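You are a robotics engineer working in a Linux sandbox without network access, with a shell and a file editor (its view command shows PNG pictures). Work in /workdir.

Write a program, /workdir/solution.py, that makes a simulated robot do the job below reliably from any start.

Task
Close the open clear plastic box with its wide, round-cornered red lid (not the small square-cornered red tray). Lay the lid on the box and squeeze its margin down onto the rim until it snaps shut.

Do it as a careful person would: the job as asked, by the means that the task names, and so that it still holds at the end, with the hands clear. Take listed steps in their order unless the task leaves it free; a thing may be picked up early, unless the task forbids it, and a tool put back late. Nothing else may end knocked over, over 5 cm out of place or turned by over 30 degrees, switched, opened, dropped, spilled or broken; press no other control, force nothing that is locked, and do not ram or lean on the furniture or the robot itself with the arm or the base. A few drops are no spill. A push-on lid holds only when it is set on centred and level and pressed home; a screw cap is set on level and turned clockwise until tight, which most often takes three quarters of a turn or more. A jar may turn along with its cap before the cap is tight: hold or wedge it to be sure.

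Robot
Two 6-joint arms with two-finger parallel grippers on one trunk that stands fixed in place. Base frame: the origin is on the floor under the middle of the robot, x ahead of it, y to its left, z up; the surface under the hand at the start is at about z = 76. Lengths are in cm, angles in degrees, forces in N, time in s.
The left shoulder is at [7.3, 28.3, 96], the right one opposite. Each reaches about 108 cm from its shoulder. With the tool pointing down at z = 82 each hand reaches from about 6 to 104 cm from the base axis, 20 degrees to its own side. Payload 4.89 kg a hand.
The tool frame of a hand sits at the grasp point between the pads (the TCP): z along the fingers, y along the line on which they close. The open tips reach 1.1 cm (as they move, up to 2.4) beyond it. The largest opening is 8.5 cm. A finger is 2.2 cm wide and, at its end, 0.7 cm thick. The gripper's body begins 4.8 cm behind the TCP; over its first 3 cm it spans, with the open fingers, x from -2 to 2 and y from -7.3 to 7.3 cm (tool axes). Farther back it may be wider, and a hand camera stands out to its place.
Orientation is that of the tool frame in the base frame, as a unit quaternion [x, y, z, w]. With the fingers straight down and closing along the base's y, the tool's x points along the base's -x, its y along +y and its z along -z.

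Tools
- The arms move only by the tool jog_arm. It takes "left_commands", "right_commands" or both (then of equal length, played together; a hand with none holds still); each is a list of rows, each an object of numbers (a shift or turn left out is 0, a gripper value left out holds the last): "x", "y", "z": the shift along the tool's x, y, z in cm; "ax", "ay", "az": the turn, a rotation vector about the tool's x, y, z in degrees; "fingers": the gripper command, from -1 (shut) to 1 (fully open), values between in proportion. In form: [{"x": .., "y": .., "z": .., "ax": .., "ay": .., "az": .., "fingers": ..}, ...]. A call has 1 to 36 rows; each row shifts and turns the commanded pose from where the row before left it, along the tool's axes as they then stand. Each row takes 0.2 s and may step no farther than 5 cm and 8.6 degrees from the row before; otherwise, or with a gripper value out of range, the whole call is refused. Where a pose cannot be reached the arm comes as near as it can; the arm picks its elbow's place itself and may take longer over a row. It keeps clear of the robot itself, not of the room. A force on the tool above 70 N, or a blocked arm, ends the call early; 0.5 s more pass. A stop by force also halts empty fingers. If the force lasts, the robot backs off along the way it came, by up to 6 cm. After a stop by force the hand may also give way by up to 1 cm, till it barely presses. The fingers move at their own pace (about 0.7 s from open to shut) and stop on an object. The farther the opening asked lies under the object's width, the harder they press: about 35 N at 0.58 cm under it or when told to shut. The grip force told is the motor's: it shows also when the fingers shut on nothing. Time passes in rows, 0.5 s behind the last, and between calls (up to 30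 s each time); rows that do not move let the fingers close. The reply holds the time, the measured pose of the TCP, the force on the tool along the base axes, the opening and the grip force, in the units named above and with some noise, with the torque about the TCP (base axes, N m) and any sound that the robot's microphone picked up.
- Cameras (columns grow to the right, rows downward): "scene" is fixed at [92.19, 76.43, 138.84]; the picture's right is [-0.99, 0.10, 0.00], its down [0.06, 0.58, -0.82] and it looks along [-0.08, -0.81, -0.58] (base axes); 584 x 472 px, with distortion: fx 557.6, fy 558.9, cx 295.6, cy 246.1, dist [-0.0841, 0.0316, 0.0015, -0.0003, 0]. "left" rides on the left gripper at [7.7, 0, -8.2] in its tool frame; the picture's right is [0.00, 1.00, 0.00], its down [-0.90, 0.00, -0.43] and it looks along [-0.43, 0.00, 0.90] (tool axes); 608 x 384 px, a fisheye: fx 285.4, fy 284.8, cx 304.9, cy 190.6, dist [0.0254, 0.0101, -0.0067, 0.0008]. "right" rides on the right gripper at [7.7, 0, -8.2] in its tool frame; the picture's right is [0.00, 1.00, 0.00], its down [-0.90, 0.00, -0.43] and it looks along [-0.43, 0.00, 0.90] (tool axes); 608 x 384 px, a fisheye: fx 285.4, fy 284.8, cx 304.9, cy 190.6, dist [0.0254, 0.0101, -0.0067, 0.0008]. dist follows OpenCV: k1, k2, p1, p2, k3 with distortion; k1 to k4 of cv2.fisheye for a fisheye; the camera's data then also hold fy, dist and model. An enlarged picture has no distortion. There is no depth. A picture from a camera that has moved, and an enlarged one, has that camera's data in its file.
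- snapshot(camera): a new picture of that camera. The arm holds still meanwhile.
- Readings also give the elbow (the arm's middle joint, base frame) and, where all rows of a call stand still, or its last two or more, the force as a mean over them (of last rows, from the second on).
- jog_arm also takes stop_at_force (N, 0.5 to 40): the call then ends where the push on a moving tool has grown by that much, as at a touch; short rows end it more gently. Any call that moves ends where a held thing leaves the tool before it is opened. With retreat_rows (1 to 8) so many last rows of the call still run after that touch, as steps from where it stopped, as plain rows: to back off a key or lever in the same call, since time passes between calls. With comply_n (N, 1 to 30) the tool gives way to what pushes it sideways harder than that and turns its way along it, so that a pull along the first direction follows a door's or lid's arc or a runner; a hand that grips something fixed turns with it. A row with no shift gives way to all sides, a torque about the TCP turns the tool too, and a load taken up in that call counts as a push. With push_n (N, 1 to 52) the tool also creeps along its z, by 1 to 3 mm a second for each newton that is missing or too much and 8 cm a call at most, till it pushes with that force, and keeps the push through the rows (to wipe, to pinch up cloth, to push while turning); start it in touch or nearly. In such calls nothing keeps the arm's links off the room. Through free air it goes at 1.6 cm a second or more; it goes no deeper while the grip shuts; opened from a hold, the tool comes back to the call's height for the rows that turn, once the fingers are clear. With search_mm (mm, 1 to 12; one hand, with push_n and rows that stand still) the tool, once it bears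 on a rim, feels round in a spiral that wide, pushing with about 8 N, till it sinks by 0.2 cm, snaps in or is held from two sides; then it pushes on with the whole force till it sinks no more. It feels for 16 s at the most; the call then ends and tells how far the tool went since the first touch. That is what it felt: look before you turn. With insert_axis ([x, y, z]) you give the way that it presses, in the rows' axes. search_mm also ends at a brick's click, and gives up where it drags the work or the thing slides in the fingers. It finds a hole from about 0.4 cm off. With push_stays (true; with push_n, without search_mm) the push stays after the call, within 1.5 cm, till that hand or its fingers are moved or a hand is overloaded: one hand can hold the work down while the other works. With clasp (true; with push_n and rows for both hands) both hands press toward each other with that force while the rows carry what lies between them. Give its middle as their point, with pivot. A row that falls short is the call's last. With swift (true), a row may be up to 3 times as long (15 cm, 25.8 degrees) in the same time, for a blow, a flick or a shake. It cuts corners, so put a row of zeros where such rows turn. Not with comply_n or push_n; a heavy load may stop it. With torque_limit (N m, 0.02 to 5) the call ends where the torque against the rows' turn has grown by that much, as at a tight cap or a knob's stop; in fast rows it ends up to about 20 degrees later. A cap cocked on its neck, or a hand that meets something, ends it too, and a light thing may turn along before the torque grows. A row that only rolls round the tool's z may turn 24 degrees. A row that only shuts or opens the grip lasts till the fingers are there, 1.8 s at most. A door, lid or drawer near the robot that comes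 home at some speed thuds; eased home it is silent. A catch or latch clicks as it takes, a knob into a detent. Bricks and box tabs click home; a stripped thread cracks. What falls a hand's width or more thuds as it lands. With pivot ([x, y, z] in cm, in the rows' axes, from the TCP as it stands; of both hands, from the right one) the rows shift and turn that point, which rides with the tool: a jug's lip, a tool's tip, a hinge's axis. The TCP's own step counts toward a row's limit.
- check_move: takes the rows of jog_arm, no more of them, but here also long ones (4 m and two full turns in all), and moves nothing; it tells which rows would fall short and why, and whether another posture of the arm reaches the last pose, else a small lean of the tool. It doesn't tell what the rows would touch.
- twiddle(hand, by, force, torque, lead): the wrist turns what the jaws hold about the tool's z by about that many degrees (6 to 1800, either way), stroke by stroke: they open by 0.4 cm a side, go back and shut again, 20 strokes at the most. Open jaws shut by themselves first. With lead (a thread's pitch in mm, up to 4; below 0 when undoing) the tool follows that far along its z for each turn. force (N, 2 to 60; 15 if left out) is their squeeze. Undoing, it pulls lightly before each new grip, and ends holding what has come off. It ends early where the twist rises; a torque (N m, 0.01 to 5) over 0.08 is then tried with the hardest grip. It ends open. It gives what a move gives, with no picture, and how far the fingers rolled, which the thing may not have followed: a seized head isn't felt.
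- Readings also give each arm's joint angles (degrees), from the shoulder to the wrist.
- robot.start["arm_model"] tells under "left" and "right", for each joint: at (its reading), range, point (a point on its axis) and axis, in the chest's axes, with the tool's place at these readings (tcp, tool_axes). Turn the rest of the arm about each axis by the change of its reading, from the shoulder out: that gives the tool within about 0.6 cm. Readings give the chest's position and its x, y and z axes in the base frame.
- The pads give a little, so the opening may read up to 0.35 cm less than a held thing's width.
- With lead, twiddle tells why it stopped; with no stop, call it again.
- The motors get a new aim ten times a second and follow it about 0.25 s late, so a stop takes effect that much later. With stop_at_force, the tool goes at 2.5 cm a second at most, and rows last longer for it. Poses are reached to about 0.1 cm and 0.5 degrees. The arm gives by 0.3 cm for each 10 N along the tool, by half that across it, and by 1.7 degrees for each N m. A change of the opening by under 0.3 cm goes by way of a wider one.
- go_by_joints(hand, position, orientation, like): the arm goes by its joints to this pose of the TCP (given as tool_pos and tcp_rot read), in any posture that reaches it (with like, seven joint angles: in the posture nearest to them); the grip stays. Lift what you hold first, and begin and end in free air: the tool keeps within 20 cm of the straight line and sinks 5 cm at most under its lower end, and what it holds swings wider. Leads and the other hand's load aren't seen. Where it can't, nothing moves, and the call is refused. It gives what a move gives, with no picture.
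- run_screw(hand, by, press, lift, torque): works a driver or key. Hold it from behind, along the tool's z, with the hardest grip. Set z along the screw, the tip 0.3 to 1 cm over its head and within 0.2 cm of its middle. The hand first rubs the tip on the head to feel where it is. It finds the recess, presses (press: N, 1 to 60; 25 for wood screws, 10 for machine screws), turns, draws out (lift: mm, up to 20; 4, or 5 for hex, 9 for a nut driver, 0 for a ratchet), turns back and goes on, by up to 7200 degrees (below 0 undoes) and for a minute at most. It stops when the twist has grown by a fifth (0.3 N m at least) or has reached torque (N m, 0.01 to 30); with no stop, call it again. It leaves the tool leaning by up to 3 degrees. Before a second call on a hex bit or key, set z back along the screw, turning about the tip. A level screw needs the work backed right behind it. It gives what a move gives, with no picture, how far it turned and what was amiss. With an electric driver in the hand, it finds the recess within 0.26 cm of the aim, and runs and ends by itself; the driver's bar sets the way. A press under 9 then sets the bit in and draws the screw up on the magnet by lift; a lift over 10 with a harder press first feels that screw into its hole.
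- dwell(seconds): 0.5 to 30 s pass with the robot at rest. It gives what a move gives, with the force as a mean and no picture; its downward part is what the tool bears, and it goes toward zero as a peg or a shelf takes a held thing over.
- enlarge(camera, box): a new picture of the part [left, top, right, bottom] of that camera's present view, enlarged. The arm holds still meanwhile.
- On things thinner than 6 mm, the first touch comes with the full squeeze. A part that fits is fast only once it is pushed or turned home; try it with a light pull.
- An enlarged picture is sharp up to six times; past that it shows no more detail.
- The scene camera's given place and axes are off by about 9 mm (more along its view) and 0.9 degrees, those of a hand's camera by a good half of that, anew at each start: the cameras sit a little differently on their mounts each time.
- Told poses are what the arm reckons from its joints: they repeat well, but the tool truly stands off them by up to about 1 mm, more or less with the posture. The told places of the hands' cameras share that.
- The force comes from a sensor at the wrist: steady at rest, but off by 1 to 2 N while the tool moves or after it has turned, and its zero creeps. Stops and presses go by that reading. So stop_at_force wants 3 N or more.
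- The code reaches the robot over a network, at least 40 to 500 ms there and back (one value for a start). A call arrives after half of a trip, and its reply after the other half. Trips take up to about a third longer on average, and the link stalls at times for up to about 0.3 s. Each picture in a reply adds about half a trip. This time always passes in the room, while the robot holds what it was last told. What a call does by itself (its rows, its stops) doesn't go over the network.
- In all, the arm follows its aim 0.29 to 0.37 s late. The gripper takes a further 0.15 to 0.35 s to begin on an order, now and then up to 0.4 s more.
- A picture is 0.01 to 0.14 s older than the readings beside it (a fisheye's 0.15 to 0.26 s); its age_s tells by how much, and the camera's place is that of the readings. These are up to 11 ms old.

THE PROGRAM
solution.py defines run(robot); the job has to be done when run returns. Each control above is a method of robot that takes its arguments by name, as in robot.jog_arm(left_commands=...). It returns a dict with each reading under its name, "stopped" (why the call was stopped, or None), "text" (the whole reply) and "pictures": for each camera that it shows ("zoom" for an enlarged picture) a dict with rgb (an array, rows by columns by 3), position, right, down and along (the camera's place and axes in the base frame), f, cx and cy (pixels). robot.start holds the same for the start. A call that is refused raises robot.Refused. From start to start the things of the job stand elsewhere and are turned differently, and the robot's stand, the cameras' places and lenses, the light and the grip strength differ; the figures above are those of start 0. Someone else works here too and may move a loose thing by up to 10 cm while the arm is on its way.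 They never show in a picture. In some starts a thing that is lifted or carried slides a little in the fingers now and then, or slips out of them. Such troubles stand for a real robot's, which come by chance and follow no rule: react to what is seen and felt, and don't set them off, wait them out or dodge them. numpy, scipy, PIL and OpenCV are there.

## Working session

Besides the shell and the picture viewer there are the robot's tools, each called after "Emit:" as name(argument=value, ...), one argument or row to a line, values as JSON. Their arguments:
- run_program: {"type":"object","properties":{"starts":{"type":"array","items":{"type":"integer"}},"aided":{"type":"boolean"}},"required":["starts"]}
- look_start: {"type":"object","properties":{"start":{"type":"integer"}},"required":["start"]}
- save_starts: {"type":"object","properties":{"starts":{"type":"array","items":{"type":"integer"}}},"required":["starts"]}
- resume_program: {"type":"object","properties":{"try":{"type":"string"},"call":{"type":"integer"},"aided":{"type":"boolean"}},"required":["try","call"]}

Start 0 reads:
time: 0.0
left_tool_pos: [69.85, 34.41, 105.27]
left_tcp_rot: [0.0, 1.0, 0.0, 0.0]
left_force: [0.0, 0.0, 0.0]
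left_wrist_torque: [0.0, 0.0, 0.0]
left_finger_gap: 8.51
left_gripper_force: 0.0
left_joint angles: [-5.2, 19.6, 0.0, 80.0, 99.6, 90.0, -5.2]
left_elbow: [20.28, 42.61, 136.01]
right_tool_pos: [54.47, -13.2, 109.05]
right_tcp_rot: [0.0, 1.0, 0.0, 0.0]
right_force: [0.0, 0.0, 0.0]
right_wrist_torque: [0.0, 0.0, 0.0]
right_finger_gap: 8.51
right_gripper_force: 0.1
right_joint angles: [17.0, 7.9, 0.0, 89.2, 97.1, 90.0, 17.0]
right_elbow: [11.4, -39.61, 138.11]
chest position: [-0.02, 0.01, 96.0]
chest axes: [[1.0, 0.0002, 0.0], [-0.0002, 1.0, 0.0], [0.0, 0.0, 1.0]]
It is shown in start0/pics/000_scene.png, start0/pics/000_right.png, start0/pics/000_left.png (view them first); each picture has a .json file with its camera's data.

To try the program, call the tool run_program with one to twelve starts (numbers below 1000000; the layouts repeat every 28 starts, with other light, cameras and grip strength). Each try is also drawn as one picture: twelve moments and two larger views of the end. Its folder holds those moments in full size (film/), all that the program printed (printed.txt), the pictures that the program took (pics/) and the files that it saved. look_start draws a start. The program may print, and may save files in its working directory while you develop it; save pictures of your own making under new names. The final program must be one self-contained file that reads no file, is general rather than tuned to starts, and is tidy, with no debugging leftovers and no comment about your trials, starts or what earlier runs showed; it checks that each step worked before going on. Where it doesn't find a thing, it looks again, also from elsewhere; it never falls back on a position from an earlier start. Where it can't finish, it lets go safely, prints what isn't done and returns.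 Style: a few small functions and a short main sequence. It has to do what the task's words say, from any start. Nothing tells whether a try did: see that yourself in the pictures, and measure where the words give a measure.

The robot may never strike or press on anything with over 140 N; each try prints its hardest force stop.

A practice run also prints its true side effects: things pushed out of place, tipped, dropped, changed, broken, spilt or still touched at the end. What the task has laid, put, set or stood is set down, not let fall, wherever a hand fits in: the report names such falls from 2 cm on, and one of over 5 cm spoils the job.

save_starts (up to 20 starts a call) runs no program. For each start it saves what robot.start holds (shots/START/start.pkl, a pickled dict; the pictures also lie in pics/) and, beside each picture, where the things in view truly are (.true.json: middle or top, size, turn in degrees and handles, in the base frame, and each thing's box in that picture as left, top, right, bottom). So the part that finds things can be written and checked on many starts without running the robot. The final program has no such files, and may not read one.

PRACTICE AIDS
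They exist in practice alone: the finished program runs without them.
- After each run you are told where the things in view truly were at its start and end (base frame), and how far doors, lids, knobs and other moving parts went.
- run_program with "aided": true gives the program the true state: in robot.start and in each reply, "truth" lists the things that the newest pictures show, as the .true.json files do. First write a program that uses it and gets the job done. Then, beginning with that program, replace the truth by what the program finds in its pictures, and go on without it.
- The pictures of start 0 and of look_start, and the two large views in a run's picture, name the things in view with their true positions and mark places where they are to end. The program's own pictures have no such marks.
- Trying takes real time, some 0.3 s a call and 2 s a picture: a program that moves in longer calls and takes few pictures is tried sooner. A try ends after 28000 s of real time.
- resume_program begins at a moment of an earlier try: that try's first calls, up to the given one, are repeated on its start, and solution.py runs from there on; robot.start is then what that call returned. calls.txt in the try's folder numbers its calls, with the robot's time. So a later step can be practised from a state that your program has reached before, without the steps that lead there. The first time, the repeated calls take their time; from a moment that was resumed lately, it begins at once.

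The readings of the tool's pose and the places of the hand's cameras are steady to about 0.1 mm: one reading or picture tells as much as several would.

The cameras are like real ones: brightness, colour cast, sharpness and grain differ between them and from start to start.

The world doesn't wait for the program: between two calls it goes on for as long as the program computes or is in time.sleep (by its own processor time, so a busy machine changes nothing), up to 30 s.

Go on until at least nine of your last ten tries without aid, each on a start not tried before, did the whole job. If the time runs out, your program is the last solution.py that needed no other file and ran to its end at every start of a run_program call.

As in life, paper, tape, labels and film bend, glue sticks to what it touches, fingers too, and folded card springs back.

```bash
cd /workdir && ls -laR . | head -50 && cat start0/pics/*.json; nproc; python3 -c "import cv2, scipy, numpy; print(cv2.__version__, scipy.__version__, numpy.__version__)"
```

```text
.:
total 16
drwxr-xr-x  4 agent agent 4096 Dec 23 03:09 .
drwxr-xr-x 22 root  root  4096 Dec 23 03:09 ..
drwxr-xr-x  2 agent agent 4096 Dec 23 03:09 pics
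drwxr-xr-x  3 agent agent 4096 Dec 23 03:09 start0

./pics:
total 8
drwxr-xr-x 2 agent agent 4096 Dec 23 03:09 .
drwxr-xr-x 4 agent agent 4096 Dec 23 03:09 ..

./start0:
total 12
drwxr-xr-x 3 agent agent 4096 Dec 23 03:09 .
drwxr-xr-x 4 agent agent 4096 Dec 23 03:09 ..
drwxr-xr-x 2 agent agent 4096 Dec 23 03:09 pics

./start0/pics:
total 1020
drwxr-xr-x 2 agent agent   4096 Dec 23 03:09 .
drwxr-xr-x 3 agent agent   4096 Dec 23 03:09 ..
-rw-r--r-- 1 agent agent    270 Jan  1  1970 000_left.json
-rw-r--r-- 1 agent agent 285677 Jan  1  1970 000_left.png
-rw-r--r-- 1 agent agent    267 Jan  1  1970 000_right.json
-rw-r--r-- 1 agent agent 361241 Jan  1  1970 000_right.png
-rw-r--r-- 1 agent agent    275 Jan  1  1970 000_scene.json
-rw-r--r-- 1 agent agent 372577 Jan  1  1970 000_scene.png
{"position": [62.11, 34.39, 113.39], "right": [-0.0002, 1.0, 0.0007], "down": [0.9025, -0.0001, 0.4307], "along": [0.4307, 0.0007, -0.9025], "f": 285.4, "cx": 304.9, "cy": 190.6, "fy": 284.8, "dist": [0.0254, 0.0101, -0.0067, 0.0008], "model": "fisheye", "age_s": 0.211}{"position": [46.66, -13.26, 117.21], "right": [-0.0004, 1.0, 0.0006], "down": [0.9027, 0.0, 0.4303], "along": [0.4303, 0.0007, -0.9027], "f": 285.4, "cx": 304.9, "cy": 190.6, "fy": 284.8, "dist": [0.0254, 0.0101, -0.0067, 0.0008], "model": "fisheye", "age_s": 0.217}{"position": [92.19, 76.43, 138.84], "right": [-0.9949, 0.1012, 0.0], "down": [0.0585, 0.5755, -0.8157], "along": [-0.0825, -0.8115, -0.5785], "f": 557.6, "cx": 295.6, "cy": 246.1, "fy": 558.9, "dist": [-0.0841, 0.0316, 0.0015, -0.0003, 0], "model": "radial", "age_s": 0.031}2
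4.12.0 1.16.1 2.3.5
```

View /workdir/start0/pics/000_scene.png

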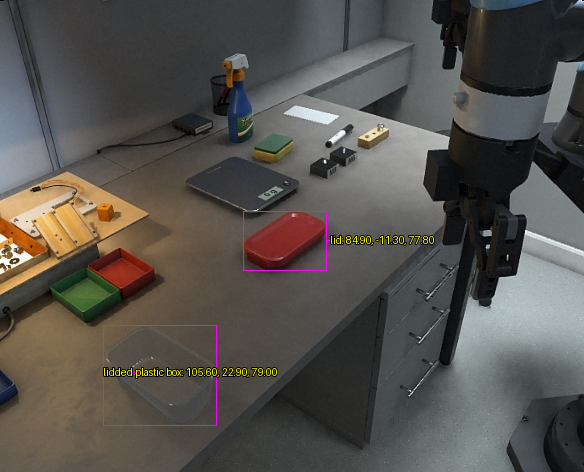

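View /workdir/start0/pics/000_right.png

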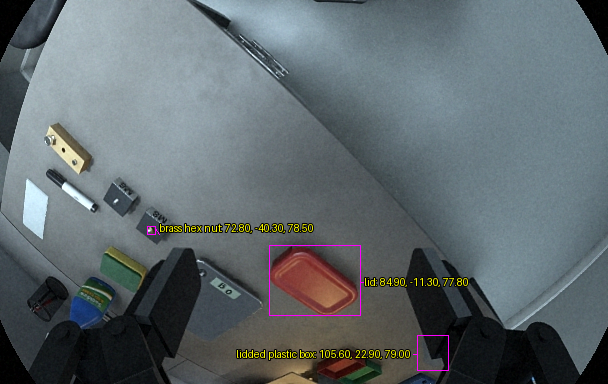

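View /workdir/start0/pics/000_left.png

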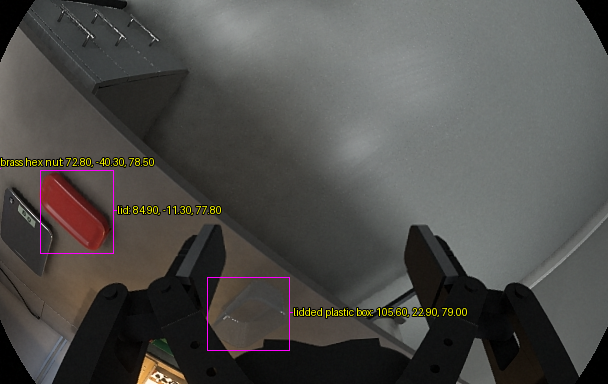

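Emit:
save_starts(
  starts=[0,1,2,3,4,5,6,7,8,9,10,11,12,13,14,15,16,17,18,19],
)

```text
shots/0: start.pkl, pics/000_scene.true.json, pics/000_right.true.json, pics/000_left.true.json
shots/1: start.pkl, pics/000_scene.true.json, pics/000_right.true.json, pics/000_left.true.json
shots/2: start.pkl, pics/000_scene.true.json, pics/000_right.true.json, pics/000_left.true.json
shots/3: start.pkl, pics/000_scene.true.json, pics/000_right.true.json, pics/000_left.true.json
shots/4: start.pkl, pics/000_scene.true.json, pics/000_right.true.json, pics/000_left.true.json
shots/5: start.pkl, pics/000_scene.true.json, pics/000_right.true.json, pics/000_left.true.json
shots/6: start.pkl, pics/000_scene.true.json, pics/000_right.true.json, pics/000_left.true.json
shots/7: start.pkl, pics/000_scene.true.json, pics/000_right.true.json, pics/000_left.true.json
shots/8: start.pkl, pics/000_scene.true.json, pics/000_right.true.json, pics/000_left.true.json
shots/9: start.pkl, pics/000_scene.true.json, pics/000_right.true.json, pics/000_left.true.json
shots/10: start.pkl, pics/000_scene.true.json, pics/000_right.true.json, pics/000_left.true.json
shots/11: start.pkl, pics/000_scene.true.json, pics/000_right.true.json, pics/000_left.true.json
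shots/12: start.pkl, pics/000_scene.true.json, pics/000_right.true.json, pics/000_left.true.json
shots/13: start.pkl, pics/000_scene.true.json, pics/000_right.true.json, pics/000_left.true.json
shots/14: start.pkl, pics/000_scene.true.json, pics/000_right.true.json, pics/000_left.true.json
shots/15: start.pkl, pics/000_scene.true.json, pics/000_right.true.json, pics/000_left.true.json
shots/16: start.pkl, pics/000_scene.true.json, pics/000_right.true.json, pics/000_left.true.json
shots/17: start.pkl, pics/000_scene.true.json, pics/000_right.true.json, pics/000_left.true.json
shots/18: start.pkl, pics/000_scene.true.json, pics/000_right.true.json, pics/000_left.true.json
shots/19: start.pkl, pics/000_scene.true.json, pics/000_right.true.json, pics/000_left.true.json
```

Emit:
save_starts(
  starts=[20,21,22,23,24,25,26,27],
)

```text
shots/20: start.pkl, pics/000_scene.true.json, pics/000_right.true.json, pics/000_left.true.json
shots/21: start.pkl, pics/000_scene.true.json, pics/000_right.true.json, pics/000_left.true.json
shots/22: start.pkl, pics/000_scene.true.json, pics/000_right.true.json, pics/000_left.true.json
shots/23: start.pkl, pics/000_scene.true.json, pics/000_right.true.json, pics/000_left.true.json
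shots/24: start.pkl, pics/000_scene.true.json, pics/000_right.true.json, pics/000_left.true.json
shots/25: start.pkl, pics/000_scene.true.json, pics/000_right.true.json, pics/000_left.true.json
shots/26: start.pkl, pics/000_scene.true.json, pics/000_right.true.json, pics/000_left.true.json
shots/27: start.pkl, pics/000_scene.true.json, pics/000_right.true.json, pics/000_left.true.json
```

```bash
cd /workdir && cat shots/0/pics/*.true.json; echo; ls shots/0/pics; python3 -c "
import pickle
d=pickle.load(open('shots/0/start.pkl','rb'))
for k,v in d.items():
    if k=='pictures':
        for c,p in v.items(): print(c,{a:(b if a!='rgb' else b.shape) for a,b in p.items()})
    else: print(k,repr(v))
"
```

```text
{"time_s": 0.0, "things": [{"name": "lidded plastic box", "centre": [105.6, 22.9, 79.0], "size": [16.2, 9.0, 6.1], "yaw": 138.0, "tilt": 0, "foot_top_z": [76.0, 82.1], "box": [207, 277, 289, 350]}, {"name": "lid", "centre": [84.9, -11.3, 77.8], "size": [17.0, 9.8, 1.7], "yaw": -135.0, "tilt": 0, "foot_top_z": [77.0, 78.7], "box": [40, 170, 113, 253]}, {"name": "brass hex nut", "centre": [72.8, -40.3, 78.5], "size": [1.5, 1.3, 0.6], "yaw": -133.0, "tilt": 0, "foot_top_z": [78.2, 78.8], "box": [-21, 158, -16, 167]}]}{"time_s": 0.0, "things": [{"name": "lidded plastic box", "centre": [105.6, 22.9, 79.0], "size": [16.2, 9.0, 6.1], "yaw": 138.0, "tilt": 0, "foot_top_z": [76.0, 82.1], "box": [417, 335, 448, 370]}, {"name": "lid", "centre": [84.9, -11.3, 77.8], "size": [17.0, 9.8, 1.7], "yaw": -135.0, "tilt": 0, "foot_top_z": [77.0, 78.7], "box": [269, 245, 360, 315]}, {"name": "brass hex nut", "centre": [72.8, -40.3, 78.5], "size": [1.5, 1.3, 0.6], "yaw": -133.0, "tilt": 0, "foot_top_z": [78.2, 78.8], "box": [147, 226, 155, 234]}]}{"time_s": 0.0, "things": [{"name": "lidded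 plastic box", "centre": [105.6, 22.9, 79.0], "size": [16.2, 9.0, 6.1], "yaw": 138.0, "tilt": 0, "foot_top_z": [76.0, 82.1], "box": [103, 325, 216, 425]}, {"name": "lid", "centre": [84.9, -11.3, 77.8], "size": [17.0, 9.8, 1.7], "yaw": -135.0, "tilt": 0, "foot_top_z": [77.0, 78.7], "box": [243, 211, 326, 270]}, {"name": "brass hex nut", "centre": [72.8, -40.3, 78.5], "size": [1.5, 1.3, 0.6], "yaw": -133.0, "tilt": 0, "foot_top_z": [78.2, 78.8]}]}
000_left.json
000_left.png
000_left.true.json
000_right.json
000_right.png
000_right.true.json
000_scene.json
000_scene.png
000_scene.true.json
stopped None
text 'time: 0.0\nleft_tool_pos: [69.85, 34.41, 105.27]\nleft_tcp_rot: [0.0, 1.0, 0.0, 0.0]\nleft_force: [0.0, 0.0, 0.0]\nleft_wrist_torque: [0.0, 0.0, 0.0]\nleft_finger_gap: 8.51\nleft_gripper_force: 0.0\nleft_joint angles: [-5.2, 19.6, 0.0, 80.0, 99.6, 90.0, -5.2]\nleft_elbow: [20.28, 42.61, 136.01]\nright_tool_pos: [54.47, -13.2, 109.05]\nright_tcp_rot: [0.0, 1.0, 0.0, 0.0]\nright_force: [0.0, 0.0, 0.0]\nright_wrist_torque: [0.0, 0.0, 0.0]\nright_finger_gap: 8.51\nright_gripper_force: 0.1\nright_joint angles: [17.0, 7.9, 0.0, 89.2, 97.1, 90.0, 17.0]\nright_elbow: [11.4, -39.61, 138.11]\nchest position: [-0.02, 0.01, 96.0]\nchest axes: [[1.0, 0.0002, 0.0], [-0.0002, 1.0, 0.0], [0.0, 0.0, 1.0]]'
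time 0.0
left_tool_pos [69.85, 34.41, 105.27]
left_tcp_rot [0.0, 1.0, 0.0, 0.0]
left_force [0.0, 0.0, 0.0]
left_wrist_torque [0.0, 0.0, 0.0]
left_finger_gap 8.51
left_gripper_force 0.0
left_joint angles [-5.2, 19.6, 0.0, 80.0, 99.6, 90.0, -5.2]
left_elbow [20.28, 42.61, 136.01]
right_tool_pos [54.47, -13.2, 109.05]
right_tcp_rot [0.0, 1.0, 0.0, 0.0]
right_force [0.0, 0.0, 0.0]
right_wrist_torque [0.0, 0.0, 0.0]
right_finger_gap 8.51
right_gripper_force 0.1
right_joint angles [17.0, 7.9, 0.0, 89.2, 97.1, 90.0, 17.0]
right_elbow [11.4, -39.61, 138.11]
chest position [-0.02, 0.01, 96.0]
chest axes [[1.0, 0.0002, 0.0], [-0.0002, 1.0, 0.0], [0.0, 0.0, 1.0]]
scene {'position': array([ 92.19,  76.43, 138.84]), 'right': array([-0.9949,  0.1012,  0.    ]), 'down': array([ 0.0585,  0.5755, -0.8157]), 'along': array([-0.0825, -0.8115, -0.5785]), 'f': 557.6, 'cx': 295.6, 'cy': 246.1, 'fy': 558.9, 'dist': array([-0.0841,  0.0316,  0.0015, -0.0003,  0.    ]), 'model': 'radial', 'age_s': 0.031, 'rgb': (472, 584, 3)}
right {'position': array([ 46.66, -13.26, 117.21]), 'right': array([-4.e-04,  1.e+00,  6.e-04]), 'down': array([0.9027, 0.    , 0.4303]), 'along': array([ 4.303e-01,  7.000e-04, -9.027e-01]), 'f': 285.4, 'cx': 304.9, 'cy': 190.6, 'fy': 284.8, 'dist': array([ 0.0254,  0.0101, -0.0067,  0.0008]), 'model': 'fisheye', 'age_s': 0.217, 'rgb': (384, 608, 3)}
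left {'position': array([ 62.11,  34.39, 113.39]), 'right': array([-2.e-04,  1.e+00,  7.e-04]), 'down': array([ 9.025e-01, -1.000e-04,  4.307e-01]), 'along': array([ 4.307e-01,  7.000e-04, -9.025e-01]), 'f': 285.4, 'cx': 304.9, 'cy': 190.6, 'fy': 284.8, 'dist': array([ 0.0254,  0.0101, -0.0067,  0.0008]), 'model': 'fisheye', 'age_s': 0.211, 'rgb': (384, 608, 3)}
arm_model {'left': {'at': [-5.23, 19.61, 0.0, 80.03, 99.62, 90.02, -5.22], 'range': [[-170.0, 170.0], [-95.0, 112.0], [0.0, 0.0], [2.0, 164.0], [-66.0, 273.0], [-170.0, 170.0], [-175.0, 175.0]], 'point': [[6.0, 42.0, 0.0], [7.26, 28.26, 0.0], [7.26, 28.26, 0.0], [20.27, 42.6, 40.04], [58.75, 46.12, 33.48], [59.91, 33.48, 33.48], [69.86, 34.39, 23.47]], 'axis': [[0.0, 0.0, -1.0], [-0.0911, 0.9958, 0.0], [0.0, 0.0, 0.0], [-0.0911, 0.9958, 0.0], [0.0911, -0.9958, 0.0], [0.9958, 0.0911, -0.0003], [0.0003, -0.0003, 1.0]], 'slides': [False, False, False, False, False, False, False], 'tcp': [69.86, 34.39, 9.27], 'tool_axes': [[-1.0, -0.0001, 0.0003], [-0.0001, 1.0, 0.0003], [-0.0003, 0.0003, -1.0]]}, 'right': {'at': [16.95, 7.91, 0.0, 89.16, 97.06, 89.97, 16.95], 'range': [[-170.0, 170.0], [-95.0, 112.0], [0.0, 0.0], [2.0, 164.0], [-66.0, 273.0], [-170.0, 170.0], [-175.0, 175.0]], 'point': [[6.0, -42.0, 0.0], [1.98, -28.8, 0.0], [1.98, -28.8, 0.0], [11.39, -39.62, 42.1], [48.61, -28.28, 37.27], [44.9, -16.13, 37.27], [54.46, -13.22, 27.27]], 'axis': [[0.0, 0.0, 1.0], [-0.2915, 0.9566, 0.0], [0.0, 0.0, 0.0], [-0.2915, 0.9566, 0.0], [0.2915, -0.9566, 0.0], [-0.9566, -0.2915, 0.0003], [-0.0004, 0.0004, -1.0]], 'slides': [False, False, False, False, False, False, False], 'tcp': [54.46, -13.21, 13.06], 'tool_axes': [[-1.0, 0.0001, 0.0004], [0.0001, 1.0, 0.0004], [-0.0004, 0.0004, -1.0]]}}
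```

```bash
cd /workdir && mkdir -p my && python3 -c "
import pickle,cv2,numpy as np
for cam in ['scene']:
  for g in range(0,28,6):
    ims=[]
    for s in range(g,g+6):
        if s<28:
            im=pickle.load(open(f'shots/{s}/start.pkl','rb'))['pictures'][cam]['rgb'][:,:,::-1].copy()
            cv2.putText(im,str(s),(10,30),0,1,(0,255,255),2)
        else: im=im*0
        ims.append(cv2.resize(im,(584,472)))
    cv2.imwrite(f'my/{cam}{g}.png',np.vstack([np.hstack(ims[:3]),np.hstack(ims[3:])]))
"
```

```text
(no output)
```

```bash
cd /workdir && python3 -c "
import pickle,json,numpy as np
for s in range(28):
    d=pickle.load(open(f'shots/{s}/start.pkl','rb'))
    T={}
    seen={}
    for c in ['scene','left','right']:
        for t in json.load(open(f'shots/{s}/pics/000_{c}.true.json'))['things']:
            T[t['name']]=t
            if 'box' in t: seen.setdefault(t['name'],[]).append(c[0])
    print(s,'L',d['left_tool_pos'],'R',d['right_tool_pos'],'cam',d['scene']['position'],d['chest position'])
    for n,t in T.items():
        if 'nut' in n: continue
        print('     ',n,{k:v for k,v in t.items() if k not in('name','box')},seen.get(n))
"
```

```text
Traceback (most recent call last):
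  File "<string>", line 11, in <module>
    print(s,'L',d['left_tool_pos'],'R',d['right_tool_pos'],'cam',d['scene']['position'],d['chest position'])
                                                                 ~^^^^^^^^^
KeyError: 'scene'
```

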